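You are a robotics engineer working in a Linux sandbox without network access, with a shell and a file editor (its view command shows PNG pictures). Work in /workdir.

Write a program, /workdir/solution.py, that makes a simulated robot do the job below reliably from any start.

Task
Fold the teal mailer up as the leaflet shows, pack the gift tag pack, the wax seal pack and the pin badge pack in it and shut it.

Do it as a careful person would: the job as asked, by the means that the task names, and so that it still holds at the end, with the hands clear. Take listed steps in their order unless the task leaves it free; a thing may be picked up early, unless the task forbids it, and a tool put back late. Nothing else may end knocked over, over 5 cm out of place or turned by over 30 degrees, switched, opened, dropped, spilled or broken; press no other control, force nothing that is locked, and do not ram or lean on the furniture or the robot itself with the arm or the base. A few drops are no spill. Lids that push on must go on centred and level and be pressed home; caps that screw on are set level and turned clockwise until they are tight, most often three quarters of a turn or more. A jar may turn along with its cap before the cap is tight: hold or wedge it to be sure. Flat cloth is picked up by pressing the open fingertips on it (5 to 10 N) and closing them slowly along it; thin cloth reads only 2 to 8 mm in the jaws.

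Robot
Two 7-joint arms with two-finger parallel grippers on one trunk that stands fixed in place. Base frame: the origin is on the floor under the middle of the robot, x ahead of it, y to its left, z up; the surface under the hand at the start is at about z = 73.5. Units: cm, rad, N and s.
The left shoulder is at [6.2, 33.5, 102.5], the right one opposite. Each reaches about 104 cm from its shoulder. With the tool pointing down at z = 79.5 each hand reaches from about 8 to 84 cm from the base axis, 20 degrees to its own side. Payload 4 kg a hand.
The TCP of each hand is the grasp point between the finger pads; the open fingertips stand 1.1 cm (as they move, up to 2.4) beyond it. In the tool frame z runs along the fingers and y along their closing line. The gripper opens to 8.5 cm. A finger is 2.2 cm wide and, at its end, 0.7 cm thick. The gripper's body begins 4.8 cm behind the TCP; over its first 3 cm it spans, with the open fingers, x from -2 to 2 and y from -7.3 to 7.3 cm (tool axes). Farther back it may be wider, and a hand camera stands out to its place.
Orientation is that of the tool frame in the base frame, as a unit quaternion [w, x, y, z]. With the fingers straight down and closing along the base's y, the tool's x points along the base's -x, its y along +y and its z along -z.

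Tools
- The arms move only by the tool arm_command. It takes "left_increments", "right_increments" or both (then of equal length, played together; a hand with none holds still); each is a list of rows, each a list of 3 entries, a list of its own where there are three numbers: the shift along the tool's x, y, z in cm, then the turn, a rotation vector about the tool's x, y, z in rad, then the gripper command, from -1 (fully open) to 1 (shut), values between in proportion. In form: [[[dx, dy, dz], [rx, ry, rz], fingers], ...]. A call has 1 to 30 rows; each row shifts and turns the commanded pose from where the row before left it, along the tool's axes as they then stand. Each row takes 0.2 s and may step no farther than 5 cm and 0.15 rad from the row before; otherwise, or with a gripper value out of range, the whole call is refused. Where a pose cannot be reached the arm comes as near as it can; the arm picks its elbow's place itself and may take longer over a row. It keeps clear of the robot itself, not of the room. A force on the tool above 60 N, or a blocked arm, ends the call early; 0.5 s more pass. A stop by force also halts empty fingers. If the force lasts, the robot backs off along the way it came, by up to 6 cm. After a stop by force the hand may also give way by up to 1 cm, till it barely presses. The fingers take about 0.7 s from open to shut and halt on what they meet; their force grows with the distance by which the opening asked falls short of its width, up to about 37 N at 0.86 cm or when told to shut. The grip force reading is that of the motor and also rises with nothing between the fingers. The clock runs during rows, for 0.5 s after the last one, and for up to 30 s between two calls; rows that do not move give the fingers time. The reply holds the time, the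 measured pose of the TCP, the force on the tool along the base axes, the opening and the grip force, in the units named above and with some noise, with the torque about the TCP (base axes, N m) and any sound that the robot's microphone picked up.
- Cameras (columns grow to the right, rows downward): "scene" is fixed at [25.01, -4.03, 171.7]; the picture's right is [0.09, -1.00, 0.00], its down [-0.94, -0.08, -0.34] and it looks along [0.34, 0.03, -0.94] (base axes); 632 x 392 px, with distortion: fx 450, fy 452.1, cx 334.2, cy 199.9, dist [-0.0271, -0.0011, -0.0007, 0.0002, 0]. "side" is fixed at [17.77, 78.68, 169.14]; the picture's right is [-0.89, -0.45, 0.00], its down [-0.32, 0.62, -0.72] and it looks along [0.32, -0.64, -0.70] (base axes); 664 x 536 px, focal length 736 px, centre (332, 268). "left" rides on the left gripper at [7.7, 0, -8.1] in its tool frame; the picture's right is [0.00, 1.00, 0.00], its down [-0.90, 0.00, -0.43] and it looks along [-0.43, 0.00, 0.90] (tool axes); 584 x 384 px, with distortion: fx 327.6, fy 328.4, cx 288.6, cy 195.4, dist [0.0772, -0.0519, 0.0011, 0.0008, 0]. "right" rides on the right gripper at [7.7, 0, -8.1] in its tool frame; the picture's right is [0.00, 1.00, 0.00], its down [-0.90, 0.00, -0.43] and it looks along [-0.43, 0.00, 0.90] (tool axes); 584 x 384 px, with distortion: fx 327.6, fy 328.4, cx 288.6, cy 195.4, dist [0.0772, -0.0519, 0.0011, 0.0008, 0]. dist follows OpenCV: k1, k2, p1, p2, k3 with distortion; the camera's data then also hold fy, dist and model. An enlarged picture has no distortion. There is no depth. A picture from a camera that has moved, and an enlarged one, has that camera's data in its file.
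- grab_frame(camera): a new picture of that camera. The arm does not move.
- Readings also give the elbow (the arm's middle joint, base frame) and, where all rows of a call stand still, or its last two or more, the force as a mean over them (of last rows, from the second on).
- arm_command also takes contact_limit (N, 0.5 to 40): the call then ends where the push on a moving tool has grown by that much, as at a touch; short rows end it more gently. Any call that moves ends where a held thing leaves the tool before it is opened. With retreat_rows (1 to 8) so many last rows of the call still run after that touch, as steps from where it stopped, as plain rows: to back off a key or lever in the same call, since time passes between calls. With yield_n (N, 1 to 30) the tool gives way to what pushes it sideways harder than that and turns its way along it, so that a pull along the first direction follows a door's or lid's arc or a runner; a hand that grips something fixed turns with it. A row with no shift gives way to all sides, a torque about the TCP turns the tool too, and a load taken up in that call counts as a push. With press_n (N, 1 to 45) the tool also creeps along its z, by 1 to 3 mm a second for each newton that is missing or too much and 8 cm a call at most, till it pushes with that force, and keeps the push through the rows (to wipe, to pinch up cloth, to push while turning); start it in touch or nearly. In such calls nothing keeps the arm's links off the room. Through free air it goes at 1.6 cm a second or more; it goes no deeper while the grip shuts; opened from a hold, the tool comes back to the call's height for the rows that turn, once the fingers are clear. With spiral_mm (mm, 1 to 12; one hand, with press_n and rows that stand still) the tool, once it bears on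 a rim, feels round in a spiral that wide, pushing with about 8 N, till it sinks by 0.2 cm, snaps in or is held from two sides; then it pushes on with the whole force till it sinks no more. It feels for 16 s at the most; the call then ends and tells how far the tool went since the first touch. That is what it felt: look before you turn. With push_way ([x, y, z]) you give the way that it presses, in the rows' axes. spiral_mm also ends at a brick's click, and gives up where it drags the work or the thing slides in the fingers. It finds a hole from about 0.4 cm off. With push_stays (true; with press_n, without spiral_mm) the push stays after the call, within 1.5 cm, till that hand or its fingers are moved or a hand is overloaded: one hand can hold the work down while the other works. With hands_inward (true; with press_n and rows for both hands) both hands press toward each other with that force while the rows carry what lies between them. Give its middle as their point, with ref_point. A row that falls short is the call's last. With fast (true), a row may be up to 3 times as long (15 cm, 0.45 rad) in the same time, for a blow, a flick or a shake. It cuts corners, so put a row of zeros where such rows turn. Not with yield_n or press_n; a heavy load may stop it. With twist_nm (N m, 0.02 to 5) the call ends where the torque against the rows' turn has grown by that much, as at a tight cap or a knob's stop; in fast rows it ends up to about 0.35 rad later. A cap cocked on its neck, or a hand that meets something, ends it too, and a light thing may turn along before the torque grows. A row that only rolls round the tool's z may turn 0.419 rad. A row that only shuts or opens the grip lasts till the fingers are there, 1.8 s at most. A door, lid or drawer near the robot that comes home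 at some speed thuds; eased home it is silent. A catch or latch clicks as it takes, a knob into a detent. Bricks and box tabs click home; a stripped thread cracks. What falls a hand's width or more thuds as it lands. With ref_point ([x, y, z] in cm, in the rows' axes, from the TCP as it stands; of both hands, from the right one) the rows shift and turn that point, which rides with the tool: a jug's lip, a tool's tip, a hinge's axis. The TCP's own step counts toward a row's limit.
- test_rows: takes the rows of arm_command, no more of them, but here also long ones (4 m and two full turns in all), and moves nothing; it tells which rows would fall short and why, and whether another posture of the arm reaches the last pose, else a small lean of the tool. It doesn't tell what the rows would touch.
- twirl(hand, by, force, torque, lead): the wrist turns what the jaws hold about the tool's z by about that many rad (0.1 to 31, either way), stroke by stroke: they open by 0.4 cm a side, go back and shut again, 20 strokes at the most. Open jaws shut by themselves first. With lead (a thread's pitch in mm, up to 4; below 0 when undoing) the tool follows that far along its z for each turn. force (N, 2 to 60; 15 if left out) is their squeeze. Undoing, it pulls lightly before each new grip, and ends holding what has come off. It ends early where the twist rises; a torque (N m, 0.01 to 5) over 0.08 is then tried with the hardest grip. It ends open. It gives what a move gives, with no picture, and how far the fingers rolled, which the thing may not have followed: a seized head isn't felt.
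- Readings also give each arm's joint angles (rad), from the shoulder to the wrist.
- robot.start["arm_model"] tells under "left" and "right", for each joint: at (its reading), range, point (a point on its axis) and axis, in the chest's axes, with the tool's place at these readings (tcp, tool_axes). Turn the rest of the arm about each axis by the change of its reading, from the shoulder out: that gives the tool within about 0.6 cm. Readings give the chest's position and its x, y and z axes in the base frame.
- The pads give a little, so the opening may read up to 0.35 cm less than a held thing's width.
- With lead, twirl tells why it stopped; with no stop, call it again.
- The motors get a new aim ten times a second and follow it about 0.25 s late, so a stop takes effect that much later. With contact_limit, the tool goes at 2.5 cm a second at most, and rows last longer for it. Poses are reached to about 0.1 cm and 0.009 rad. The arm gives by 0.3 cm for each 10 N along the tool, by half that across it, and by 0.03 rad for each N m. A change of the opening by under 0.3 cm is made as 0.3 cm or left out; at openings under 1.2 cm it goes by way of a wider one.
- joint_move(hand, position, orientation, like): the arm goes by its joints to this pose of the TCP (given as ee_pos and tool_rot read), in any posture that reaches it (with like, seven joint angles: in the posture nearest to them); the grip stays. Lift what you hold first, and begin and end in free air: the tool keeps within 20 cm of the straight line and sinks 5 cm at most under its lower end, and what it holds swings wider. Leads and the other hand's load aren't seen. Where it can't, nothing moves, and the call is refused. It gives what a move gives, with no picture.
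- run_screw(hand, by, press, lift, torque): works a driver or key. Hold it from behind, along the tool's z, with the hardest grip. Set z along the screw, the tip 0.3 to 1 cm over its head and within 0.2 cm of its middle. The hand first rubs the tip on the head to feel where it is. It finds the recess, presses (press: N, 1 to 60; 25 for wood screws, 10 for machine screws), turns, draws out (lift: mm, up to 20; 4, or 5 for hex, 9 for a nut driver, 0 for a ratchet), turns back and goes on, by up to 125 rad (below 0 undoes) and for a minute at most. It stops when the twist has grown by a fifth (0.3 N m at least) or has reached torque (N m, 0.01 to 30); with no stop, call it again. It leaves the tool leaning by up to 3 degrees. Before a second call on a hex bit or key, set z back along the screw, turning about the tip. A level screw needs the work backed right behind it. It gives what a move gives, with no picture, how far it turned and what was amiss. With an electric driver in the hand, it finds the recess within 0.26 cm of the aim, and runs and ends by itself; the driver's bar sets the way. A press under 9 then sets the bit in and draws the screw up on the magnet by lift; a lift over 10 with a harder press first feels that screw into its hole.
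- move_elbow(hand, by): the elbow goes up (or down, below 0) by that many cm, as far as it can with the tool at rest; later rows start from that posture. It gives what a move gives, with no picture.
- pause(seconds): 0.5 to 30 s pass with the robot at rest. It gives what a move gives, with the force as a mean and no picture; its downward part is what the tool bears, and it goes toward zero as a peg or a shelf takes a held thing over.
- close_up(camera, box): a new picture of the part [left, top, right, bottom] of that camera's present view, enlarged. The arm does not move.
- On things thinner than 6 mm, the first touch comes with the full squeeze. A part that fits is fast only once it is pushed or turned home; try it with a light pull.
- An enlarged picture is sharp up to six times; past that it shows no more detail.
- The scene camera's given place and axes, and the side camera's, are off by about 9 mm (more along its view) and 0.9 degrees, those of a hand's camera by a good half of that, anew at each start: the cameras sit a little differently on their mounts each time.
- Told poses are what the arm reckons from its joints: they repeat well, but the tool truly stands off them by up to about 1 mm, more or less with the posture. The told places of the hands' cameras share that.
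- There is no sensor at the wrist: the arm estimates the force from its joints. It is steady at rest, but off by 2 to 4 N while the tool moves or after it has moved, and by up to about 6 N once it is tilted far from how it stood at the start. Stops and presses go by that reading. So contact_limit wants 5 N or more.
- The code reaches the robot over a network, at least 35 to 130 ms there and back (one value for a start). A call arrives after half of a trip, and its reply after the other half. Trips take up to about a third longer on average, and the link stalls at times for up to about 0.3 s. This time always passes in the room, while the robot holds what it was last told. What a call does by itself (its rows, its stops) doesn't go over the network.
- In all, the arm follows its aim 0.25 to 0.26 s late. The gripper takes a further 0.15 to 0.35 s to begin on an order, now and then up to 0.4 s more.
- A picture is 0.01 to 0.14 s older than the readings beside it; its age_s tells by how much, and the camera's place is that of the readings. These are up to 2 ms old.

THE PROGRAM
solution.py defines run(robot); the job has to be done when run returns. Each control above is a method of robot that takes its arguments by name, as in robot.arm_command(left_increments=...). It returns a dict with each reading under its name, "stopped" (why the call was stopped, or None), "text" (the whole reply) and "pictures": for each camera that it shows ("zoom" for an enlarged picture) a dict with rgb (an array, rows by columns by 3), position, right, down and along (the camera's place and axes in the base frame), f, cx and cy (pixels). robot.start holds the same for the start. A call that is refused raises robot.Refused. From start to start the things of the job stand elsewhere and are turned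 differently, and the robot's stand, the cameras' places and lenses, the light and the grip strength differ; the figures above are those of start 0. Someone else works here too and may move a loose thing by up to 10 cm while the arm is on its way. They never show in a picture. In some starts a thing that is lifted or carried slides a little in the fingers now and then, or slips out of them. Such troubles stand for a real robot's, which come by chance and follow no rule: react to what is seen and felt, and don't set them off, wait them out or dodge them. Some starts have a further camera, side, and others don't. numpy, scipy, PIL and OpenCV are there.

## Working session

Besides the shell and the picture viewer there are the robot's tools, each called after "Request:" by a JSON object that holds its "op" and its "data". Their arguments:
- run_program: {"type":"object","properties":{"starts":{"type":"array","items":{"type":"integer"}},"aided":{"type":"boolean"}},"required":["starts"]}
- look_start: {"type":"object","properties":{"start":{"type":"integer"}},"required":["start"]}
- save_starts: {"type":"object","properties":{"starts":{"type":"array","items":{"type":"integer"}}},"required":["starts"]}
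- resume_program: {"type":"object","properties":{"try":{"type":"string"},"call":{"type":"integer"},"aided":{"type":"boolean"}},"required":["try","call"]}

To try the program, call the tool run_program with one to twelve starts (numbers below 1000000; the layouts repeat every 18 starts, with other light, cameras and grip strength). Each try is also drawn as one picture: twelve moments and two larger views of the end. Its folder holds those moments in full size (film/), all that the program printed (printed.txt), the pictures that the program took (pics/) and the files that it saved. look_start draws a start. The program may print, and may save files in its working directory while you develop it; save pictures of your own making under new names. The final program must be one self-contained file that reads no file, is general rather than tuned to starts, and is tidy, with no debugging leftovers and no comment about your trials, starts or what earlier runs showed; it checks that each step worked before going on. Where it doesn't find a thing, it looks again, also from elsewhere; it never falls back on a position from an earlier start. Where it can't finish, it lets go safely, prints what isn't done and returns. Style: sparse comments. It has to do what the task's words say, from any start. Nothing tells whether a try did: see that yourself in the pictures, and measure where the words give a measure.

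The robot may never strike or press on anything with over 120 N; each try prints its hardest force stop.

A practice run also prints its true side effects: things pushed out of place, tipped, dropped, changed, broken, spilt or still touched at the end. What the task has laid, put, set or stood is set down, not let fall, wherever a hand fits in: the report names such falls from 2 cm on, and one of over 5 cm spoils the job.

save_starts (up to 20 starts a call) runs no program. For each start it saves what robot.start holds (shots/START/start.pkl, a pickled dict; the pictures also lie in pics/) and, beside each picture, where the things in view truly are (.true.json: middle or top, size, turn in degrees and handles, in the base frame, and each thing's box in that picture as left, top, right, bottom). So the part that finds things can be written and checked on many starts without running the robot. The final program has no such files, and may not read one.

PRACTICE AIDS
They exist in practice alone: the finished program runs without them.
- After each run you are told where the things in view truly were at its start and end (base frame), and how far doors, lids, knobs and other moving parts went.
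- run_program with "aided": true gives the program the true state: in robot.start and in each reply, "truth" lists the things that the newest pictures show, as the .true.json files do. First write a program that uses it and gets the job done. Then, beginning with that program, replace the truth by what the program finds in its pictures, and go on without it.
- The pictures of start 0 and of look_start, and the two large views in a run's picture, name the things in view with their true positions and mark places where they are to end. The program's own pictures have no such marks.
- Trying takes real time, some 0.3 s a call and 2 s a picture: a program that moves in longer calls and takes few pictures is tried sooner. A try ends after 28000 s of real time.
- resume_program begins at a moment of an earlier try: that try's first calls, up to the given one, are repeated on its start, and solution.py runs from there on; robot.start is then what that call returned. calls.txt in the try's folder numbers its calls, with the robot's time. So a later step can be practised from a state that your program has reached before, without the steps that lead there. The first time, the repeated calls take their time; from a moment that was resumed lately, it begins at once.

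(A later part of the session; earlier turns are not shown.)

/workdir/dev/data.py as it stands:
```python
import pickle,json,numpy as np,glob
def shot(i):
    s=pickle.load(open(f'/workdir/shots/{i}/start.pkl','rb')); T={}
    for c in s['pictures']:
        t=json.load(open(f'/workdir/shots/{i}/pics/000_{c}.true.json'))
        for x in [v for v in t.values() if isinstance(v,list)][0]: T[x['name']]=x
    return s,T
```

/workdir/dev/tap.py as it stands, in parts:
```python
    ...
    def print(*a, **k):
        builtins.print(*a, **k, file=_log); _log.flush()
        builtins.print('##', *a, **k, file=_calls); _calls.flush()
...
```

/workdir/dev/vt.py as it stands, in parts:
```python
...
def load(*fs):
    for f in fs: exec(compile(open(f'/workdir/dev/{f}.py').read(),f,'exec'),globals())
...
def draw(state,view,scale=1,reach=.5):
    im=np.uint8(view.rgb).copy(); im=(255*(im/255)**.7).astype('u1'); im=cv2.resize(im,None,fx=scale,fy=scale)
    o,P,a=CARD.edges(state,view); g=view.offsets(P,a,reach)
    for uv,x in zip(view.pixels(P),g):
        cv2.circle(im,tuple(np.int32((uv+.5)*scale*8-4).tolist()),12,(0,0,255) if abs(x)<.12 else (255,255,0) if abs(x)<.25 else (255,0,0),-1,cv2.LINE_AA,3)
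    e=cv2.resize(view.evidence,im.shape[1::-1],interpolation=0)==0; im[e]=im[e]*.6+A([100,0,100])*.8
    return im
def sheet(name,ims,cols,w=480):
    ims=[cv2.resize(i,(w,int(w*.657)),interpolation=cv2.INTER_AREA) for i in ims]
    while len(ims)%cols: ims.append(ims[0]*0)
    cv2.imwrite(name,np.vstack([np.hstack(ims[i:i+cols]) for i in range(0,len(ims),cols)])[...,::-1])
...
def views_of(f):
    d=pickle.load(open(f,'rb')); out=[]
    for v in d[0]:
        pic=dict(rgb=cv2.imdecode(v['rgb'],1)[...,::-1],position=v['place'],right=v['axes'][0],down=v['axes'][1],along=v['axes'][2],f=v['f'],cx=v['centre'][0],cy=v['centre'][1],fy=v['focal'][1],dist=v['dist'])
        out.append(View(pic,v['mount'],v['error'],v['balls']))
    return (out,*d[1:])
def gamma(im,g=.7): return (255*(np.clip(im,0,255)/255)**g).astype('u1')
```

```bash
cd /workdir; F='s/[lr]([bf]e|iw|ow|wt)=-?[0-9]* //g; s/; the commanded pose.*//'; sed -n '/== arrange/,/== back/p' runs/024_start43/log.txt | sed -E "$F" | cut -c1-150; grep -B7 -A1 "Trouble: something" runs/024_start43/calls_full.txt | sed -E "$F" | cut -c1-170;  sed -n '/== pack/,/== flaps/p' runs/024_start43/log.txt | sed -E "$F" | cut -c1-150; echo; grep -B8 -A12 "Trouble: no hold" runs/024_start12/calls_full.txt | sed -E "$F" | cut -c1-170; echo;  grep -B4 -A22 "Trouble: stopped" runs/024_start39/calls_full.txt | sed -E "$F" | cut -c1-170
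```

```text
== arrange  #11 t=9
  spot #14 approach pin [ 78.1 -27.5] 152 err[ 0.2 -0.1] 1
  spot #21 approach pin [ 73.  -26.9] 142 err[ 0.  -0.2] 1
look #25 t=33 [ 55.3 -12.   13.4] 0.91  err[ 0.1 -0.2  0.4] 
  spot #28 approach gif [54.7 20.4] 126 err[ 0.3 -0.1] 0
look #39 t=53 [ 55.4 -12.   13.3] 0.89  err[ 0.2 -0.2  0.3] 
  spot #42 approach wax [ 45.6 -33.4] 100 err[ 0.1 -0.2] 2
  #47 park.lower  stopped in row 4 (right hand): the force on the tool changed by as much as was asked
Trouble: something lies under the pack
  #50 retreat.lower  stopped in row 2 (right hand): the force on the tool changed by as much as was asked
look #56 t=81 [ 55.3 -12.   13.3] 0.91  err[ 0.1 -0.2  0.3] 
  spot #59 approach pin [ 73.1 -26.9] 142 err[ 0.1 -0.2] 1
look #70 t=100 [ 55.4 -12.   13.3] 0.93  err[ 0.2 -0.2  0.3] 
look #80 t=114 [49.7 -7.8  2.2] 0.85  err[-0.  -0.2  0.2] 
== back  #80 t=114
##   spot #42 approach wax [ 45.6 -33.4] 100 err[ 0.1 -0.2] 2
#43 park.pick t=59.0 [55.2,-11.8,13]  |r [ 45.5 -33.3  78. ] F[-1  0  2] w6.65 g0.0
#44 park.pick t=60.5 [55.2,-11.8,13]  |r [ 45.6 -33.4  75.6] F[-2  0  1] w6.65 g0.1
#45 park.pick t=61.9 [55.2,-11.8,13]  |r [ 45.5 -33.4  76.1] F[-2  1  0] w4.79 g10.5
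#46 arrange.park t=64.6 [55.2,-11.8,13]  |r [ 47.  -37.7  78.4] F[-2  1  0] w4.79 g10.5
#47 park.lower t=66.1 [55.2,-11.8,13]  |r [ 46.9 -37.8  77.4] F[-2  0  1] w4.79 g10.2
##   #47 park.lower  stopped in row 4 (right hand): the force on the tool changed by as much as was asked
## Trouble: something lies under the pack
#48 withdraw.retreat t=68.4 [55.2,-11.8,13]  |l [56.5 21.2 97.3] F[-1  1 -3] w8.52 g0.0
== pack ('gift tag pack',) #222 t=352
  spot #225 approach gif [56.4 21.2] 0 err[-0.4 -0.1] 0
look #233 t=365 [48.8 -7.1 -0. ] 0.71  err[-0.   0.1 -0. ] 
  #234 pack.stow  stopped in row 5 (left hand): the held thing left the tool
Trouble: stopped in row 5 (left hand): the held thing left the tool
look #242 t=378 [48.8 -7.3  0.2] 0.72  err[ 0.  -0.1  0.2] 
  spot #246 hunt gif None [47.1, 14.3, 74.3]
  spot #246 hunt gif [46.9 14.1] 0 err[-0.2 -0.2] 0
  spot #249 approach gif [46.8 14.2] 0 err[-0.3 -0.1] 0
look #257 t=393 [48.8 -7.1  0.2] 0.69  err[-0.   0.1  0.2] 
  #260 stow.lower  stopped in row 6 (left hand): the force on the tool changed by as much as was asked
look #266 t=409 [48.8 -7.4  0.2] 0.69  err[ 0.  -0.2  0.2] 
  spot #266 pack gif [49.7 -7.4] 0 err[ 0.  -0.3] 0
== pack ('wax seal pack',) #266 t=409
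  spot #269 approach wax [ 46.9 -37.8] 4 err[ 0.1 -0.1] 1
  #271 pack.pick  stopped in row 4 (right hand): the force on the tool changed by as much as was asked
Trouble: no room beside the pack
look #279 t=429 [48.8 -7.4  0.1] 0.70  err[-0.  -0.2  0.1] 
  spot #283 hunt wax None [46.8, -37.7, 74.3]
  spot #283 hunt wax [ 46.9 -38. ] 4 err[ 0.1 -0.3] 1
  spot #286 approach wax [ 46.9 -37.8] 4 err[ 0.1 -0.1] 1
  #288 pack.pick  stopped in row 4 (right hand): the force on the tool changed by as much as was asked
Trouble: no room beside the pack
look #296 t=452 [48.9 -7.4  0.1] 0.70  err[ 0.1 -0.2  0.1] 
  spot #300 hunt wax None [46.8, -37.7, 74.3]
  spot #300 hunt wax [ 46.8 -37.8] 2 err[ 0.  -0.1] -1
  spot #303 approach wax [ 47.  -37.8] 4 err[ 0.2 -0.1] 1
  #305 pack.pick  stopped in row 5 (right hand): the force on the tool changed by as much as was asked
Trouble: no room beside the pack
look #313 t=474 [48.8 -7.3  0.2] 0.70  err[ 0.  -0.1  0.2] 
  spot #317 hunt wax None [46.8, -37.7, 74.3]
  spot #317 hunt wax [ 46.9 -37.9] 2 err[ 0.1 -0.2] -1
  spot #320 approach wax [ 46.9 -37.8] 4 err[ 0.1 -0.1] 1
  #322 pack.pick  stopped in row 5 (right hand): the force on the tool changed by as much as was asked
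look #328 t=489 [48.8 -7.6  0.4] 0.70  err[ 0.  -0.4  0.4] 
  #331 stow.lower  stopped in row 6 (right hand): the force on the tool changed by as much as was asked
look #337 t=504 [48.8 -7.3  0.2] 0.69  err[ 0.  -0.1  0.2] 
  spot #337 pack wax [49.3 -7.9] 0 err[ 0.1 -0.3] 0
== pack ('pin badge pack',) #337 t=504
  spot #340 approach pin [ 73.5 -27.5] 0 err[ 0.2 -0.2] 0
look #348 t=518 [48.8 -7.6  0.4] 0.70  err[ 0.  -0.4  0.4] 
  #351 stow.lower  stopped in row 4 (right hand): the force on the tool changed by as much as was asked
look #357 t=532 [48.8 -7.4  0.3] 0.69  err[ 0.  -0.2  0.3] 
  spot #357 pack pin [49.4 -7.8] 0 err[ 0.1 -0.3] 0
== flaps  #357 t=532

## look #221 t=352 [52.1 -0.8 -0.7] 0.59  err[0.  0.1 0.3] 
##   spot #221 pack gif [52.8 -0.6] 178 err[ 0.1 -0. ] -1
## == pack ('wax seal pack',) #221 t=352
#222 approach.fly t=356.3 [52.1,-0.9,-1] |r [ 64.7 -28.1  85.1] F[ 0 -1  1] w6.76 g0.1
##   spot #224 approach wax [ 64.7 -27.5] 136 err[-0.  0.] -1
#225 pack.pick t=358.9 [52.1,-0.9,-1] |r [ 64.6 -27.8  77.9] F[-2  0 -1] w6.76 g0.0
#226 pack.pick t=360.5 [52.1,-0.9,-1] |r [ 64.6 -27.8  75.4] F[-1  0  0] w6.76 g0.0
#227 pack.pick t=361.9 [52.1,-0.9,-1] |r [ 64.6 -27.8  75.9] F[-1  1  0] w4.45 g0.0
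## Trouble: no hold of the pack
#228 withdraw.retreat t=364.1 [52.1,-0.9,-1] |l [ 51.6  31.1 100.7] F[4 0 1] w8.48 g0.1
#229 withdraw.retreat t=366.1 [52.1,-0.9,-1] |l [55.5 23.8 93.2] F[ 2  0 -1] w6.99 g0.1
#230 withdraw.retreat t=368.4 [52.1,-0.9,-1] |r [ 64.5 -28.2  87.8] F[-1  0 -2] w6.45 g0.0
#231 withdraw.retreat t=371.5 [52.1,-0.9,-1] |r [ 54.7 -25.5  93.2] F[ 1 -1 -1] w7.05 g0.0
## look #235 t=373 [52.1 -0.8 -0.7] 0.61  err[-0.   0.1  0.3] 
##   spot #239 hunt wax None [59.2, -22.0, 74.3]
##   spot #239 hunt wax [ 59.1 -21.9] 138 err[-0.1  0.1] 0
#240 approach.fly t=379.1 [52.1,-0.9,-1] |r [ 59.  -22.2  85.1] F[ 0 -1  0] w6.76 g0.1
##   spot #242 approach wax [ 59.2 -21.9] 138 err[0.  0.1] 0
#243 pack.pick t=381.7 [52.1,-0.9,-1] bw=89 |r [ 59.2 -22.2  77.9] F[2 1 0] w6.76 g0.1
#244 pack.pick t=383.3 [52.1,-0.9,-1] bw=89 |r [ 59.1 -22.2  75.5] F[0 2 0] w6.76 g0.1
#245 pack.pick t=384.7 [52.1,-0.9,-1] bw=89 |r [ 59.1 -22.2  75.9] F[0 2 0] w4.76 g10.4

#44 park.pick t=59.6 [54.8,-1.0,-1]  |r [ 45.  -24.   75.5] F[2 0 0] w6.45 g0.0
#45 park.pick t=61.5 [54.8,-1.0,-1]  |r [ 45.  -23.9  76. ] F[2 1 0] w4.75 g9.3
#46 arrange.park t=65.0 [54.8,-1.0,-1]  |r [ 47.  -30.   78.3] F[1 0 0] w4.43 g0.0
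##   #46 arrange.park  stopped in row 14 (right hand): the held thing left the tool
## Trouble: stopped in row 14 (right hand): the held thing left the tool
#47 withdraw.retreat t=67.2 [54.8,-1.0,-1]  |l [47.7 28.2 97.6] F[ 1  0 -1] w8.48 g0.1
#48 withdraw.retreat t=70.3 [54.8,-1.0,-1]  |l [58.4 23.4 93.3] F[-2 -2  3] w7.07 g0.0
#49 withdraw.retreat t=72.5 [54.8,-1.0,-1]  |r [ 46.9 -30.   90.4] F[ 1 -1 -2] w6.45 g0.0
#50 withdraw.retreat t=76.0 [54.8,-1.0,-1]  |r [ 57.3 -25.4  93.2] F[ 2  2 -1] w6.99 g0.1
## look #54 t=77 [54.8 -1.  -1.4] 0.93  err[ 0.  -0.  -0.4] 
#55 approach.fly t=81.4 [54.8,-1.0,-1]  |r [ 47.  -29.4  85.3] F[2 0 0] w6.72 g0.0
##   spot #57 approach wax [ 46.9 -29.5] 170 err[-0.1 -0. ] -1
#58 park.pick t=83.8 [54.8,-1.0,-1]  |r [ 46.9 -29.4  78. ] F[ 1 -1  0] w6.72 g0.0
#59 park.pick t=85.3 [54.8,-1.0,-1]  |r [ 46.9 -29.4  75.6] F[2 2 0] w6.72 g0.0
#60 park.pick t=87.2 [54.8,-1.0,-1]  |r [ 47.  -29.5  76.1] F[0 0 1] w4.75 g9.9
#61 arrange.park t=88.3 [54.8,-1.0,-1]  |r [ 47.  -30.   78.5] F[1 0 0] w4.75 g9.6
#62 park.lower t=89.7 [54.8,-1.0,-1]  |r [ 47.  -29.9  76.9] F[2 0 0] w4.75 g10.2
#63 park.lower t=91.5 [54.8,-1.0,-1]  |r [ 46.9 -30.   76.1] F[1 0 0] w4.75 g9.4
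##   #63 park.lower  stopped in row 6 (right hand): the force on the tool changed by as much as was asked
#64 park.let_go t=93.6 [54.8,-1.0,-1]  |r [ 46.9 -29.9  85.6] F[ 2  0 -2] w6.4 g0.0
## look #68 t=95 [54.8 -1.  -1.4] 0.92  err[-0.   0.  -0.4] 
#69 slide.drag t=99.5 [54.8,-1.0,-1]  |l [54.7 13.  78.9] F[1 0 2] w0.0 g27.5 |r [ 54.  -15.   78.9] F[ 1  0 -1] w0.0 g26.6
#70 slide.drag t=100.5 [54.8,-1.0,-1]  |l [54.7 13.  76.4] F[ 1 -1  0] w0.0 g27.0 |r [ 53.9 -15.   76.3] F[1 0 0] w0.0 g27.3
#71 slide.drag t=101.8 [54.8,-1.0,-1]  |l [54.7 13.  76.1] F[ 0 -1 12] w0.0 g23.8 |r [ 54.  -15.   76.2] F[-3 -2 14] w0.0 g23.7
#72 slide.drag t=104.4 [49.9,-1.0,0]  |l [48.7 12.9 76.1] F[ 6  0 12] w0.0 g23.4 |r [ 48.7 -15.   76.2] F[ 8  0 12] w0.0 g24.4
#73 drag.rise t=105.1 [49.7,-1.0,0]  |l [48.1 13.  79.3] F[ 0 -1  0] w0.0 g27.2 |r [ 48.2 -15.1  79.4] F[ 1 -1 -2] w0.0 g27.4
#74 slide.drag t=106.5 [49.7,-1.0,0]  |l [51.8 16.  94.2] F[ 1 -2  0] w6.99 g0.0 |r [ 51.8 -18.   94.2] F[ 0  2 -1] w7.07 g0.1
```

```bash
cd /workdir; grep -h "^edge" runs/024_*/log.txt; grep -h "pack.pick" runs/024_start43/calls_full.txt | sed -E 's/[lr]([bf]e|iw|ow|wt)=-?[0-9]* //g' | cut -c1-120 | sed -n 7,22p; cat > /tmp/a.py <<'E'
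exec(open('/workdir/dev/vt.py').read())
for i in range(18):
    st,T=shot(i)
    import json
    L=[]
    for c in st['pictures']:
        t=json.load(open(f'/workdir/shots/{i}/pics/000_{c}.true.json'))
        L+=[x for x in [v for v in t.values() if isinstance(v,list)][0] if 'mailer' not in x['name'] and 'pack' not in x['name']]
    print(i,sorted({(x['name'][-8:],*x['centre'],*x.get('size',[])) for x in L})[:2]) if i in (7,9,3) else 0
V,st,T,*m=views_of('runs/024_start43/v269.pkl')
V2=views_of('runs/024_start43/v011.pkl')[0]
V3=views_of('runs/024_start12/v295.pkl')
sheet('v/a.png',[gamma(V[0].rgb),gamma(V2[-1].rgb),gamma(V2[-2].rgb)]+[draw(V3[1],v) for v in V3[0]],3,560)
E
python3 /tmp/a.py
```

```text
edge 44.875 stretch (np.float64(-37.75), np.float64(35.5)) goal [50.5  -0.13]
edge 44.875 stretch (np.float64(-37.5), np.float64(35.75)) goal [50.5   2.74]
edge 40.125 stretch (np.float64(-38.5), np.float64(35.25)) goal [49.12 -1.04]
edge 39.875 stretch (np.float64(-38.25), np.float64(35.5)) goal [48.88  0.56]
edge 45.125 stretch (np.float64(-32.75), np.float64(40.5)) goal [50.5   4.57]
edge 39.875 stretch (np.float64(-43.25), np.float64(36.75)) goal [48.88 -7.25]
edge 39.875 stretch (np.float64(-43.5), np.float64(31.5)) goal [48.88 -7.5 ]
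edge 34.875 stretch (np.float64(-43.0), np.float64(32.75)) goal [43.88 -3.97]
#270 pack.pick t=415.5 [48.8,-7.2,0] |r [ 46.9 -37.9  78.2] F[-1  1  1] w6.72 g0.0
#271 pack.pick t=416.8 [48.8,-7.2,0] |r [ 47.  -38.   77.4] F[-2  1  2] w6.72 g0.1
##   #271 pack.pick  stopped in row 4 (right hand): the force on the tool changed by as much as was asked; the commanded
#287 pack.pick t=438.5 [48.8,-7.2,0] |r [ 46.9 -37.7  78. ] F[0 0 2] w6.56 g0.1
#288 pack.pick t=439.9 [48.8,-7.2,0] |r [ 47.  -37.7  76.8] F[-2  2  2] w6.56 g0.0
##   #288 pack.pick  stopped in row 4 (right hand): the force on the tool changed by as much as was asked; the commanded
#304 pack.pick t=461.0 [48.8,-7.2,0] |r [ 46.9 -37.8  78. ] F[-2  0  2] w6.72 g0.1
#305 pack.pick t=462.5 [48.8,-7.2,0] |r [ 47.  -37.8  76.7] F[0 1 2] w6.72 g0.1
##   #305 pack.pick  stopped in row 5 (right hand): the force on the tool changed by as much as was asked; the commanded
#321 pack.pick t=482.6 [48.8,-7.2,0] |r [ 46.8 -37.8  78. ] F[-1  0  2] w6.72 g0.1
#322 pack.pick t=484.4 [48.8,-7.2,0] |r [ 46.9 -37.8  76.1] F[-1  2  1] w6.72 g0.0
##   #322 pack.pick  stopped in row 5 (right hand): the force on the tool changed by as much as was asked; the commanded
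#323 pack.pick t=486.2 [48.8,-7.2,0] |r [ 46.8 -37.8  76.1] F[-2  2  1] w4.76 g8.3
#341 pack.pick t=511.8 [48.8,-7.2,0] |r [ 73.4 -27.5  78.1] F[-1  1  1] w6.12 g0.0
#342 pack.pick t=513.4 [48.8,-7.2,0] |r [ 73.4 -27.5  75.6] F[-1  0  1] w6.09 g0.0
#343 pack.pick t=514.7 [48.8,-7.2,0] |r [ 73.4 -27.5  76.1] F[-1  0  2] w4.35 g8.6
3 [(' t-shirt', 57.1, -45.9, 78.7, 18.9, 22.9, 2.1)]
7 [(' t-shirt', 57.1, -50.9, 78.7, 18.9, 22.9, 2.1), (' t-shirt', 57.7, -51.5, 76.6, 18.9, 22.9, 2.1)]
9 [(' t-shirt', 57.1, -50.9, 78.7, 18.9, 22.9, 2.1), (' t-shirt', 57.7, -51.5, 76.6, 18.9, 22.9, 2.1)]
```

View /workdir/v/a.png

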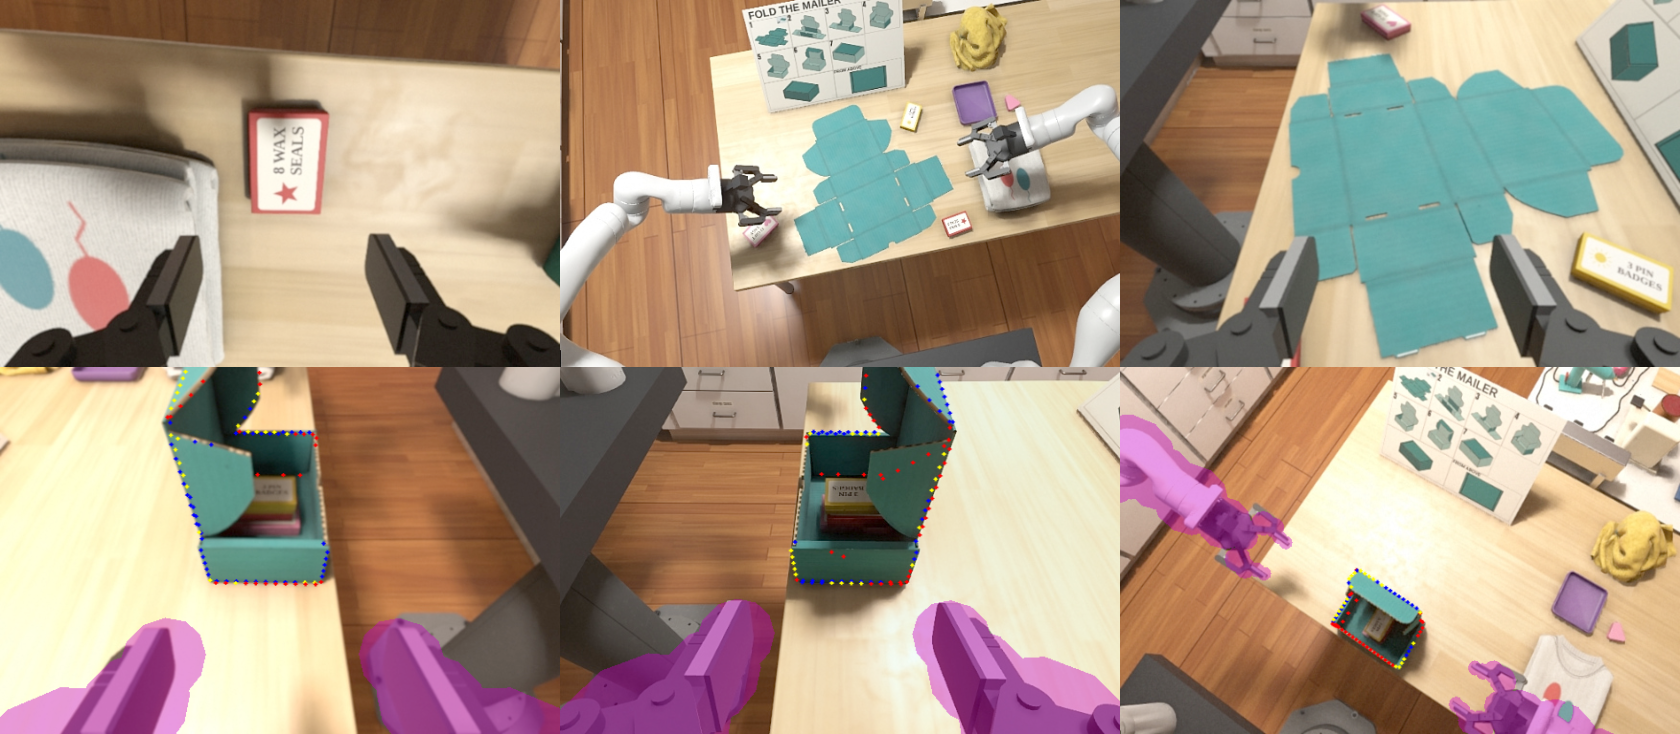

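```bash
cd /workdir && cat B && cat R && wc -l dev/core.py dev/see.py dev/moves.py dev/job.py dev/tap.py && cat dev/job.py
```

```text
#!/bin/bash
cd /workdir; cat dev/core.py dev/see.py dev/moves.py dev/job.py > solution.py
for f in "$@"; do cat dev/$f.py >> solution.py; done; python3 -m py_compile solution.py && wc -l solution.py
#!/bin/sh
# digest of the logs of a run: R 024
for d in runs/$1_*; do echo "## $d: $(grep -E 'Trouble|REFUSED|Not done|thud|Error|The mailer' $d/log.txt $d/printed.txt -h | cut -c1-110 | tr '\n' ';')"; done
  159 dev/core.py
  350 dev/see.py
  352 dev/moves.py
  407 dev/job.py
   96 dev/tap.py
 1364 total


CAMERAS = {'left': 0.5, 'right': 0.5, 'scene': 0.9}  # how far each may sit off its told place, in cm and degrees
REACHES = [3, 3, 2, 2, 1.2, 1.2, 0.7, 0.7, 0.4, 0.4]


class Eyes:
    """Follows the mailer and the packs in the pictures."""

    def __init__(self, H):
        self.H, self.views, self.packs = H, [], {}
        self.errors = {camera: np.zeros(6) for camera in CAMERAS}
        self.state = np.r_[57.0, np.zeros(1 + len(CARD.names))]

    def angle(self, panel):
        return self.state[2 + CARD.names.index(panel)]

    def assume(self, folds):
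        self.state[[2 + CARD.names.index(panel) for panel in folds]] = list(folds.values())

    def shoot(self, cameras=CAMERAS):
        self.H.note(self.H.robot.pause(seconds=0.5))
        balls = robot_balls(self.H)
        self.views = [View(self.H.robot.grab_frame(camera=camera)['pictures'][camera],
                           np.eye(3) if camera == 'scene' else None, self.errors[camera], balls) for camera in cameras]
        return self.views

    def find(self, views):
        """Finds the flat mailer anywhere on the table, and from it how the cameras sit."""
        for error in self.errors.values():
            error[:] = 0
        state = search(search(self.state, views, 21, 3, range(0, 360, 12)), views, 3, 1, range(-8, 9, 4))
        state[2] = (state[2] + 180) % 360 - 180
        cameras = [(self.errors[camera], np.full(6, spread)) for camera, spread in CAMERAS.items()]
        self.state, _, share = fit(state, np.r_[5, 5, 8, np.full(len(state) - 3, 0.2)], views, REACHES, cameras=cameras)
        return share

    def look(self, folds=(), place=None):
        """Measures the mailer anew. `folds` names the panels that were worked on, with the angles meant."""
        guess, views = self.state.copy(), self.shoot()
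        if place:
            guess[:3] = *place.o[:2], place.yaw
        panels = [CARD.names.index(panel) for panel in folds]
        guess[[2 + i for i in panels]] = [folds[panel] for panel in folds]
        still = ~CARD.carries[panels].any(0)[CARD.owner]
        spread = np.r_[3, 3, 5, np.full(len(guess) - 3, 3)]
        best = 0, guess
        for start in (guess, self.state, None):
            if start is None:
                start = search(search(guess, views, 14, 2, range(-40, 41, 8)), views, 1.5, 0.75, (-4, 0, 4))
            state = fit(np.r_[start[:3], guess[3:]], spread, views, REACHES[2:], still)[0]
            for i in sorted(panels):
                state[2 + i] = scan(state, views, i)
            state, _, share = fit(state, spread, views, REACHES[4:])
            best = max(best, (share, state), key=lambda found: found[0])
            if share > 0.65:
                break
        require(best[0] > 0.35, 'the mailer is not to be made out')
        self.share, self.state = best
        return frame(self.state)

    def spot(self, name, views, centre, span, close=False):
        """The pack's frame, if one of the views shows it within `span` of `centre`."""
        hits = [(*spot_pack(view, name, centre, span, close), view) for view in views]
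        for score, P, view in sorted(hits, key=lambda hit: -hit[0]):
            if score > 0.25 and (close or all(spot_pack(view, other, P.o, 8)[0] < score for other in PACKS if other != name)):
                self.packs[name] = spot_pack(view, name, P.o, 7, True)[1] or P
                return self.packs[name]


POSTURE = {LEFT: [0, 0.5, -0.6, 1.4, 0.3, 1.3, 2.5], RIGHT: [-0.4, 0.6, -1.0, 1.45, 0.45, 1.4, 2.5]}
SHOULDER = {s: A([6.2, s * 33.5, TABLE]) for s in HAND}
REACH = 69.5
MIDDLE = A([62, -3, TABLE])


def reach(p, s):
    return np.linalg.norm((p - SHOULDER[s])[..., :2], axis=-1)


def heading(p, s):
    x, y, _ = p - SHOULDER[s]
    return np.degrees(np.arctan2(y, x))


class Job:
    def __init__(self, robot):
        self.H = Hands(robot)
        self.E = Eyes(self.H)
        self.table = self.goal = self.bench = None
        self.holder = None  # the hand that pins the mailer down
        self.folds = {}  # the panels being worked on
        self.level = 0.3  # height of what is packed
        self.attempt = 0

    @property
    def B(self):
        return frame(self.E.state)

    def insist(self, step, *args):
        """Runs a step till it has worked, letting go and looking anew after each failure."""
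        self.folds = {}
        for self.attempt in range(5):
            try:
                if self.attempt:
                    self.withdraw()
                    if self.table:
                        self.E.look(self.folds)
                step(*args)
                return True
            except (Trouble, self.H.robot.Refused) as trouble:
                print('Trouble:', trouble)
        return False

    def withdraw(self):
        x, y, yaw = self.E.state[:3]
        F = Frame([np.clip(x + (0, 4, -4)[self.attempt % 3], 44, 60), y, TABLE], np.clip(yaw, -10, 10))
        holder, self.holder = self.holder, None
        for s in sorted(HAND, key=lambda s: s == holder or 0.1 < self.H.width(s) < 0.9):
            retreat(self.H, F, s)

    def check(self, panel, least):
        self.E.look(self.folds)
        require(self.E.angle(panel) > least, f'{panel} stands at {self.E.angle(panel):.0f} degrees')

    def pin(self, s):
        """Has this hand hold the mailer down, or none."""
        old, self.holder = self.holder, s
        if s and s != old:
            hold_side(self.H, self.B, s)
        if old and s != old:
            rise(self.H, old)
            self.H.go({old: [lookout(self.B, old)]}, 4.5)

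    def survey(self):
        H, E = self.H, self.E
        for s in HAND:
            H.travel(s, Frame([48 + 3 * self.attempt, s * 26, TABLE])([0, 0, 28], lean(), H.width(s)), POSTURE[s])
        views = E.shoot()
        E.find(views)
        x, y, _ = self.B.point([4, 0, 0])
        H.go({s: [lookout(Frame([np.clip(x, 45, 58), np.clip(y, -15, 15), TABLE]), s)] for s in HAND}, 4.5)
        views = views + E.shoot()
        require(E.find(views) > 0.7, 'the flat mailer is not to be made out')
        T = Table(views, E.state)
        for name in PACKS:
            E.spot(name, views, MIDDLE, 45)
        for name in PACKS:
            T.bare |= T.distance(T.cover([outline_of(name, E.packs.get(name) or self.hunt(name))])) < 1.5
        right, left = T.stretch(E.state[1])
        y = max(min(E.state[1], left - 24), right + 36)
        self.table, self.goal = T, Frame([np.clip(50.5, T.edge + 5, T.edge + 9), y, TABLE])
        self.bench = Frame([max(self.goal.o[0], T.edge + 7, 46), y, TABLE])

    def hand_for(self, P):
        return LEFT if P.o[1] > self.B.o[1] else RIGHT

    def beside(self, s, p):
        """The nearest place to `p` at which a hand passes the upright lid."""
        return A([p[0], self.B.o[1] + s * max(26, s * (p[1] - self.B.o[1])), p[2]])

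    def fly(self, s, pose):
        way = [(self.beside(s, p), M, width) for p, M, width in (self.H.here(s), pose)]
        self.H.go({s: way + [pose]}, 4.5)

    def packed(self, P):
        return (abs(self.B.local(P.o))[:2] < [HALF_X, HALF_Y]).all() and self.E.angle(('outer', LEFT)) > 45

    def hunt(self, name):
        """Looks for a pack in the box and all over the table, from one place after another."""
        for s, x in ((None, 0), (LEFT, 48), (RIGHT, 48), (LEFT, 64), (RIGHT, 64)):
            if s:
                self.fly(s, Frame([x, self.B.o[1] + s * 27, TABLE])([0, 0, 20], lean(), 7))
            views = self.E.shoot()
            P = self.E.spot(name, views, self.B.o + self.level * EZ, 11, True)
            if P and self.packed(P) or self.E.spot(name, views, MIDDLE, 45):
                return self.E.packs[name]
        raise Trouble(f'the {name} is not to be found')

    def approach(self, name):
        """Brings a hand over the pack, raking it in if need be. Returns the hand and the pack's frame."""
        H, E = self.H, self.E
        for _ in range(7):
            P = E.packs[name]
            s = self.hand_for(P)
            far = reach(P.o, s) > REACH
            F = Frame(P.o, heading(P.o, s) if far else s * ((s * P.yaw + 35) % 180 - 35))
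            self.fly(s, F([62 - reach(P.o, s), 0, 19] if far else [0, 0, 10], lean(), PACKS[name][1] + 1.8))
            Q = E.spot(name, E.shoot([HAND[s]]), P.o, 16)
            if not Q:
                Q, before = self.hunt(name), H.tip(s)
                if np.linalg.norm((before - F.o)[:2]) > 3 and not far:
                    continue
            twist = (Q.yaw - P.yaw + 90) % 180 - 90
            if np.linalg.norm(Q.o - P.o) < 3 and abs(twist) < 25:
                if not far:
                    return s, Frame(Q.o, F.yaw + twist)
                self.haul(name, s)
        raise Trouble(f'the {name} is out of reach')

    def others(self, name):
        return self.table.cover(outline_of(other, P) for other, P in self.E.packs.items() if other != name)

    def haul(self, name, s):
        """Rakes a pack into reach along the clearest way."""
        T, P = self.table, self.E.packs[name]
        taken, r = T.blank(self.B) | self.others(name) | ~T.bare, reach(P.o, s)

        def plan(veer):
            F, by = Frame(P.o, heading(P.o, s) - s * veer), r * cos(veer) - np.sqrt(66 ** 2 - (r * sin(veer)) ** 2)
            way = [Frame(F.point([-x, 0, 0]), P.yaw) for x in np.linspace(0, by, 8)]
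            return (T.cover(outline_of(name, Q) for Q in way) & taken).sum() + abs(veer), F, by, way[-1]

        veers = [veer for veer in range(-20, 31, 10) if veer <= max(0, 35 + s * heading(P.o, s))]
        _, F, by, self.E.packs[name] = min(map(plan, veers), key=lambda found: found[0])
        depth = F.local(outline_of(name, P))[:, 0].max()
        tilt = next((a for a in range(12, 40, 2) if reach(F.point([depth + 2.5 - 33 * sin(a), 0, 0]), s) < 69), 40)
        rake(self.H, s, F, depth, by, tilt)

    def clearance(self):
        """How far each place on the table lies outside the room that the folding needs."""
        T, B, C = self.table, self.B, self.goal
        swept = T.blank(*(between(B, C, f) for f in np.linspace(0, 1, 8))) & ~T.blank(B)
        sides = T.cover(between(C, swung(C, s, T.edge), f).point(flat(rectangle(-6, 6, -22.5, 22.5))) for s in HAND for f in (0.5, 1))
        lid = T.cover([self.bench.point(flat(rectangle(6, 8, -13.5, 13.5)))])
        return np.min([T.distance(swept) - 1.5, T.distance(T.blank(C) | sides) - 2.5, T.distance(lid) - 8.5], 0)

    def parking(self, name, s):
        T = self.table
        room = np.min([self.clearance(), T.distance(~T.bare | self.others(name)) - 2.5, T.distance(T.blank(self.B)) - 1], 0)
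        room = cv2.erode(room, np.ones([int(size / T.CELL) for size in PACKS[name][:2]], np.uint8))
        score = np.minimum(room, 1) - np.linalg.norm(T.grid - self.E.packs[name].o, axis=2) / 30
        score[(abs(reach(T.grid, s) - 51) > 17) | (s * (T.grid[..., 1] - self.goal.o[1]) < 15)] = -np.inf
        return Frame(T.grid.reshape(-1, 3)[score.argmax()])

    def park(self, name):
        H = self.H
        s, P = self.approach(name)
        F = self.parking(name, s)
        pick(H, s, P, name)
        H.go({s: [over(P, 0, 0, 2.4, name), over(F, 0, 0, 2.4, name)]}, 4, True)
        self.E.packs[name] = F
        require(lower(H, s, 0) < 1.3, 'something lies under the pack')
        let_go(H, s)

    def in_place(self):
        x, y, _ = self.goal.local(self.B.o)
        return abs(x) < 0.9 and abs(y) < 1.5 and abs(self.B.yaw) < 3

    def slide(self):
        """Drags the mailer to its place; the fingers' give makes it lag a little."""
        C = self.goal
        drag(self.H, self.B, Frame(C.o + 0.4 * unit(C.o - self.B.o), C.yaw))
        self.E.look(place=C)

    def arrange(self):
        """Sets the mailer square, its front over the table's edge, with the packs in reach and out of its way."""
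        E, T, parked = self.E, self.table, set()
        for _ in range(10):
            for name, P in E.packs.items():
                E.spot(name, E.views, P.o, 16)
            room = self.clearance()
            far = [name for name, P in E.packs.items() if reach(P.o, self.hand_for(P)) > REACH]
            near = [name for name, P in E.packs.items() if name not in parked and room[T.cover([outline_of(name, P)])].min() < 0]
            if far:
                self.approach(far[0])
            elif near:
                self.park(near[0])
                parked.add(near[0])
            elif self.in_place():
                return
            else:
                self.slide()
                continue
            E.look()
        raise Trouble('the mailer does not stay in its place')

    def overhang(self):
        if self.B.point([-12.12, 0, 0])[0] > self.table.edge - 1.7 or abs(self.B.yaw) > 7 or np.linalg.norm(self.B.o - self.goal.o) > 3:
            self.pin(None)
            self.slide()
            require(self.in_place(), 'the mailer is not at the edge')

    def back(self):
        H, E, wall = self.H, self.E, WALL[BACK]
        if E.angle(wall) > 80:
            return
        self.overhang()
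        if E.angle(wall) < 22:
            self.folds = {wall: 34}
            lift_base(H, self.B)
            hold_down(H, self.B, RIGHT, 27)
            self.check(wall, 22)
        else:
            hold_down(H, self.B, RIGHT, 27)
        self.holder = RIGHT
        self.folds = {wall: 82, **{('ear', s, BACK): -16 for s in HAND}}
        back_wall(H, self.B)
        self.pin(None)
        self.check(wall, 76)

    def front(self):
        H, wall = self.H, WALL[FRONT]
        self.overhang()
        self.pin(RIGHT)
        self.folds = {wall: 86, **{('ear', s, FRONT): -22 for s in HAND}}
        front_wall(H, self.B)
        self.check(wall, 79 - 2 * self.attempt)

    def ear(self, s, k):
        self.pin(-s)
        self.folds = {('ear', s, k): 90}
        ear(self.H, self.B, s, k)
        self.check(('ear', s, k), 70)

    def side(self, s):
        H, E = self.H, self.E
        panels = [(part, s) for part in ('outer', 'top', 'inner')]
        by_lid = E.angle(('outer', -s)) < 45 and self.attempt != 2
        self.pin(None)
        if E.angle(panels[0]) < 30:
            hold_front(H, self.B, -s)
            self.folds = dict(zip(panels, (50, 40, 5)))
            curl_side(H, self.B, self.bench, s, self.table.edge)
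            if by_lid:
                free_front(H, self.bench, -s)
            E.look(self.folds, self.bench)
            require(E.angle(panels[0]) > 30, 'the side flap did not come up')
        elif not by_lid:
            hold_front(H, self.B, -s)
        B = self.B
        if by_lid:
            hold_lid(H, B, -s, self.lid_angles(), (91, 82))
        self.folds = dict(zip(panels, (90, 85, 95)))
        roll_side(H, B, s)
        clicked = lock_side(H, B, s)
        if by_lid:
            free_lid(H, B, -s, 82)
        else:
            free_front(H, B, -s)
        self.check(panels[0], 70 if clicked else 82)
        E.assume(dict(zip(panels, (90, 82, 98))))

    def lid_angles(self):
        wall = self.E.angle(WALL[BACK])
        return wall, wall + self.E.angle('lid')

    def fits(self, name):
        corners = self.B.local(outline_of(name, self.E.packs[name]))
        return corners[:, 0].min() > -5.2 and corners[:, 0].max() < 6.1 and abs(corners[:, 1]).max() < 7

    def pack(self, name):
        H, E = self.H, self.E
        if self.attempt:
            self.hunt(name)
        if not self.fits(name):
            s, P = self.approach(name)
            pick(H, s, P, name)
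            z = TABLE + 7.6 - P.o[2] if self.packed(P) else 2.4
            way = [over(P, 0, 0, z, name), over(Frame(self.beside(s, P.o), P.yaw), 0, 0, z, name), over(self.B, -2, s * 25, 2.4, name)]
            H.go({s: way}, 4, True)
            if not stow(H, E.look(), s, name, self.level):
                H.go({s: way[::-1]}, 4, True)
                raise Trouble(f'the {name} does not go in')
            H.go({s: [self.B([-3, s * 14, 14], lean(), 7), lookout(self.B, s)]}, 4.5)
            E.look()
            require(E.spot(name, E.views, self.B.o + self.level * EZ, 9, True) and self.fits(name), f'the {name} does not lie in the box')
        if abs(self.B.local(E.packs[name].o)[1]) < 3:
            self.level += PACK_HEIGHT

    def flaps(self):
        H, E = self.H, self.E
        B = self.B
        self.folds = {'tuck': 50, **{('wing', s): 100 for s in HAND}}
        hold_lid(H, B, LEFT, self.lid_angles(), (89, 90))
        tuck(H, B, RIGHT)
        right = wing(H, B, RIGHT)
        free_lid(H, B, LEFT, 90)
        H.go({LEFT: wing(H, B, LEFT), RIGHT: right})
        E.look(self.folds)
        require(E.angle('tuck') > 30 and min(E.angle(('wing', s)) for s in HAND) > 80, 'a flap of the lid is not folded')

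    def close(self):
        self.folds = {'lid': 90, 'tuck': 90}
        s = LEFT if self.B.o[1] > 1 else RIGHT
        backstop(self.H, self.B, -s)
        shut(self.H, self.B, s, 182 - self.lid_angles()[1])
        self.check('lid', 81)


def run(robot):
    job = Job(robot)
    steps = [('finding the mailer and the packs', job.survey), ('making room', job.arrange),
             ('the back wall', job.back), ('the front wall', job.front),
             *((f'the ear of the {WALL[k]} on the {HAND[s]}', job.ear, s, k) for s, k in ((LEFT, FRONT), (LEFT, BACK), (RIGHT, BACK), (RIGHT, FRONT))),
             *((f'the {HAND[s]} side wall', job.side, s) for s in (RIGHT, LEFT)),
             *((f'packing the {name}', job.pack, name) for name in PACKS),
             ("the lid's flaps", job.flaps), ('shutting the lid', job.close)]
    for i, (_, *step) in enumerate(steps):
        if not job.insist(*step):
            try:
                job.withdraw()
            except (Trouble, robot.Refused) as trouble:
                print('Trouble:', trouble)
            print('Not done:', '; '.join(what for what, *_ in steps[i:]))
            return
    print('The mailer is folded, packed and shut.')
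```

```bash
cd /workdir && cat dev/core.py
```

```text
import re

import numpy as np
import cv2
from scipy.spatial.transform import Rotation

A = np.array
LEFT, RIGHT = 1, -1
HAND = {LEFT: 'left', RIGHT: 'right'}
EX, EY, EZ = np.eye(3)


def sin(deg):
    return np.sin(np.radians(deg))


def cos(deg):
    return np.cos(np.radians(deg))


def unit(v):
    return A(v, float) / np.linalg.norm(v)


def turn(axis, deg):
    return Rotation.from_rotvec(np.radians(deg) * A(axis, float)).as_matrix()


def rotvec(M):
    return Rotation.from_matrix(M).as_rotvec()


def aim(back, camera):
    """Tool frame with the wrist toward `back` and the hand camera toward `camera`."""
    z = -unit(back)
    x = unit(camera - z * (z @ camera))
    return np.c_[x, np.cross(z, x), z]


def lean(side=0, forward=0, camera=-EX):
    """Tool pointing down, its wrist leaning to +y by `side` and to -x by `forward` degrees."""
    return aim([-sin(forward), sin(side) * cos(forward), cos(side) * cos(forward)], A(camera, float))


def tip_length(width):
    """How far the fingertips stand beyond the TCP."""
    return np.sqrt(5.75 ** 2 - (width / 2 - 0.55) ** 2) - 3.3


class Frame:
    """A place and heading on the table; hand poses are given in it by the fingertips' middle."""

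    def __init__(self, origin, yaw=0.0):
        self.o, self.yaw, self.M = A(origin, float), yaw, turn(EZ, yaw)

    def point(self, p):
        return self.o + A(p, float) @ self.M.T

    def local(self, p):
        return (A(p, float) - self.o) @ self.M

    def __call__(self, tip, M, width=0.0):
        M = self.M @ M
        return self.point(tip) - M[:, 2] * tip_length(width), M, width


def between(B, C, f):
    return Frame(B.o + f * (C.o - B.o), B.yaw + f * (C.yaw - B.yaw))


class Trouble(Exception):
    """A move or a look that went wrong."""


def require(good, complaint):
    if not good:
        raise Trouble(complaint)


class Hands:
    """Moves both hands through lists of (position, frame, opening)."""

    def __init__(self, robot):
        self.robot, self.last = robot, robot.start
        self.clicks = 0
        self.loaded = set()  # hands whose commanded pose lies deeper than the measured one
        self.cmd = {s: (*self.pose(s), min(self.width(s), 8.5)) for s in HAND}

    def pose(self, s):
        w, x, y, z = self.last[HAND[s] + '_tool_rot']
        return A(self.last[HAND[s] + '_ee_pos'], float), Rotation.from_quat([x, y, z, w]).as_matrix()

    def width(self, s):
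        return self.last[HAND[s] + '_width']

    def grip(self, s):
        return self.last[HAND[s] + '_gripper_force']

    def tip(self, s):
        p, M = self.pose(s)
        return p + M[:, 2] * tip_length(self.width(s))

    def here(self, s, shift=(0, 0, 0), width=None):
        p, M, w = self.cmd[s]
        return p + shift, M, w if width is None else width

    def note(self, reply):
        self.last = reply
        self.clicks += str(reply.get('heard')).count('click')

    def steps(self, paths, speed):
        """Cuts the paths into rows; the hands pass their n-th waypoints together."""
        rows, at = {s: [] for s in paths}, {s: self.cmd[s] for s in paths}
        for i in range(max(map(len, paths.values()))):
            to = {s: path[min(i, len(path) - 1)] for s, path in paths.items()}
            spin = {s: rotvec(at[s][1].T @ to[s][1]) for s in paths}
            n = max(max(np.linalg.norm(to[s][0] - at[s][0]) / speed, np.linalg.norm(spin[s]) / 0.14,
                        abs(to[s][2] - at[s][2]) / 2.2) for s in paths)
            n = max(1, int(np.ceil(n - 1e-3)))
            for s in paths:
                (p, M, w), (q, _, v) = at[s], to[s]
                rows[s] += [(p + (q - p) * f, M @ Rotation.from_rotvec(spin[s] * f).as_matrix(), w + (v - w) * f)
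                            for f in np.arange(1, n + 1) / n]
            at = to
        return rows

    def go(self, paths, speed=3.0, carrying=False, **options):
        """Runs the paths. Returns True if a touch that was asked for ended them."""
        rows = self.steps(paths, speed)
        while True:
            call = {}
            for s in rows:
                call[HAND[s] + '_increments'] = out = []
                for q, N, w in rows[s][:30]:
                    p, M, _ = self.cmd[s]
                    out.append([(M.T @ (q - p)).tolist(), rotvec(M.T @ N).tolist(), float(np.clip(1 - w / 4.25, -1, 1))])
                    self.cmd[s] = q, N, w
            self.note(self.robot.arm_command(**call, **options))
            why = self.last['stopped']
            row = re.search(r'stopped in row (\d+)', self.last['text'])
            done = min(int(row.group(1)), len(out)) if why and row else len(out)
            for s in rows:
                free = np.linalg.norm(self.last[HAND[s] + '_force']) < 8
                astray = np.linalg.norm(self.pose(s)[0] - self.cmd[s][0]) > 0.7
                if why or 'press_n' in options or free and (astray or s in self.loaded):
                    self.cmd[s] = (*self.pose(s), rows[s][done - 1][2])
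                    (self.loaded.add if 'press_n' in options and not why else self.loaded.discard)(s)
            if why and 'as was asked' in why + self.last['text']:
                return True
            if why and (carrying or 'left the tool' not in why + self.last['text']):
                raise Trouble(why)
            if not why and done == len(rows[s]):
                return False
            rows = self.steps({s: rows[s][done:] or rows[s][-1:] for s in rows}, 4.9)

    def travel(self, s, pose, like):
        x, y, z, w = Rotation.from_matrix(pose[1]).as_quat()
        self.note(self.robot.joint_move(hand=HAND[s], position=pose[0].tolist(), orientation=[w, x, y, z], like=like))
        self.cmd[s] = (*self.pose(s), self.cmd[s][2])
```

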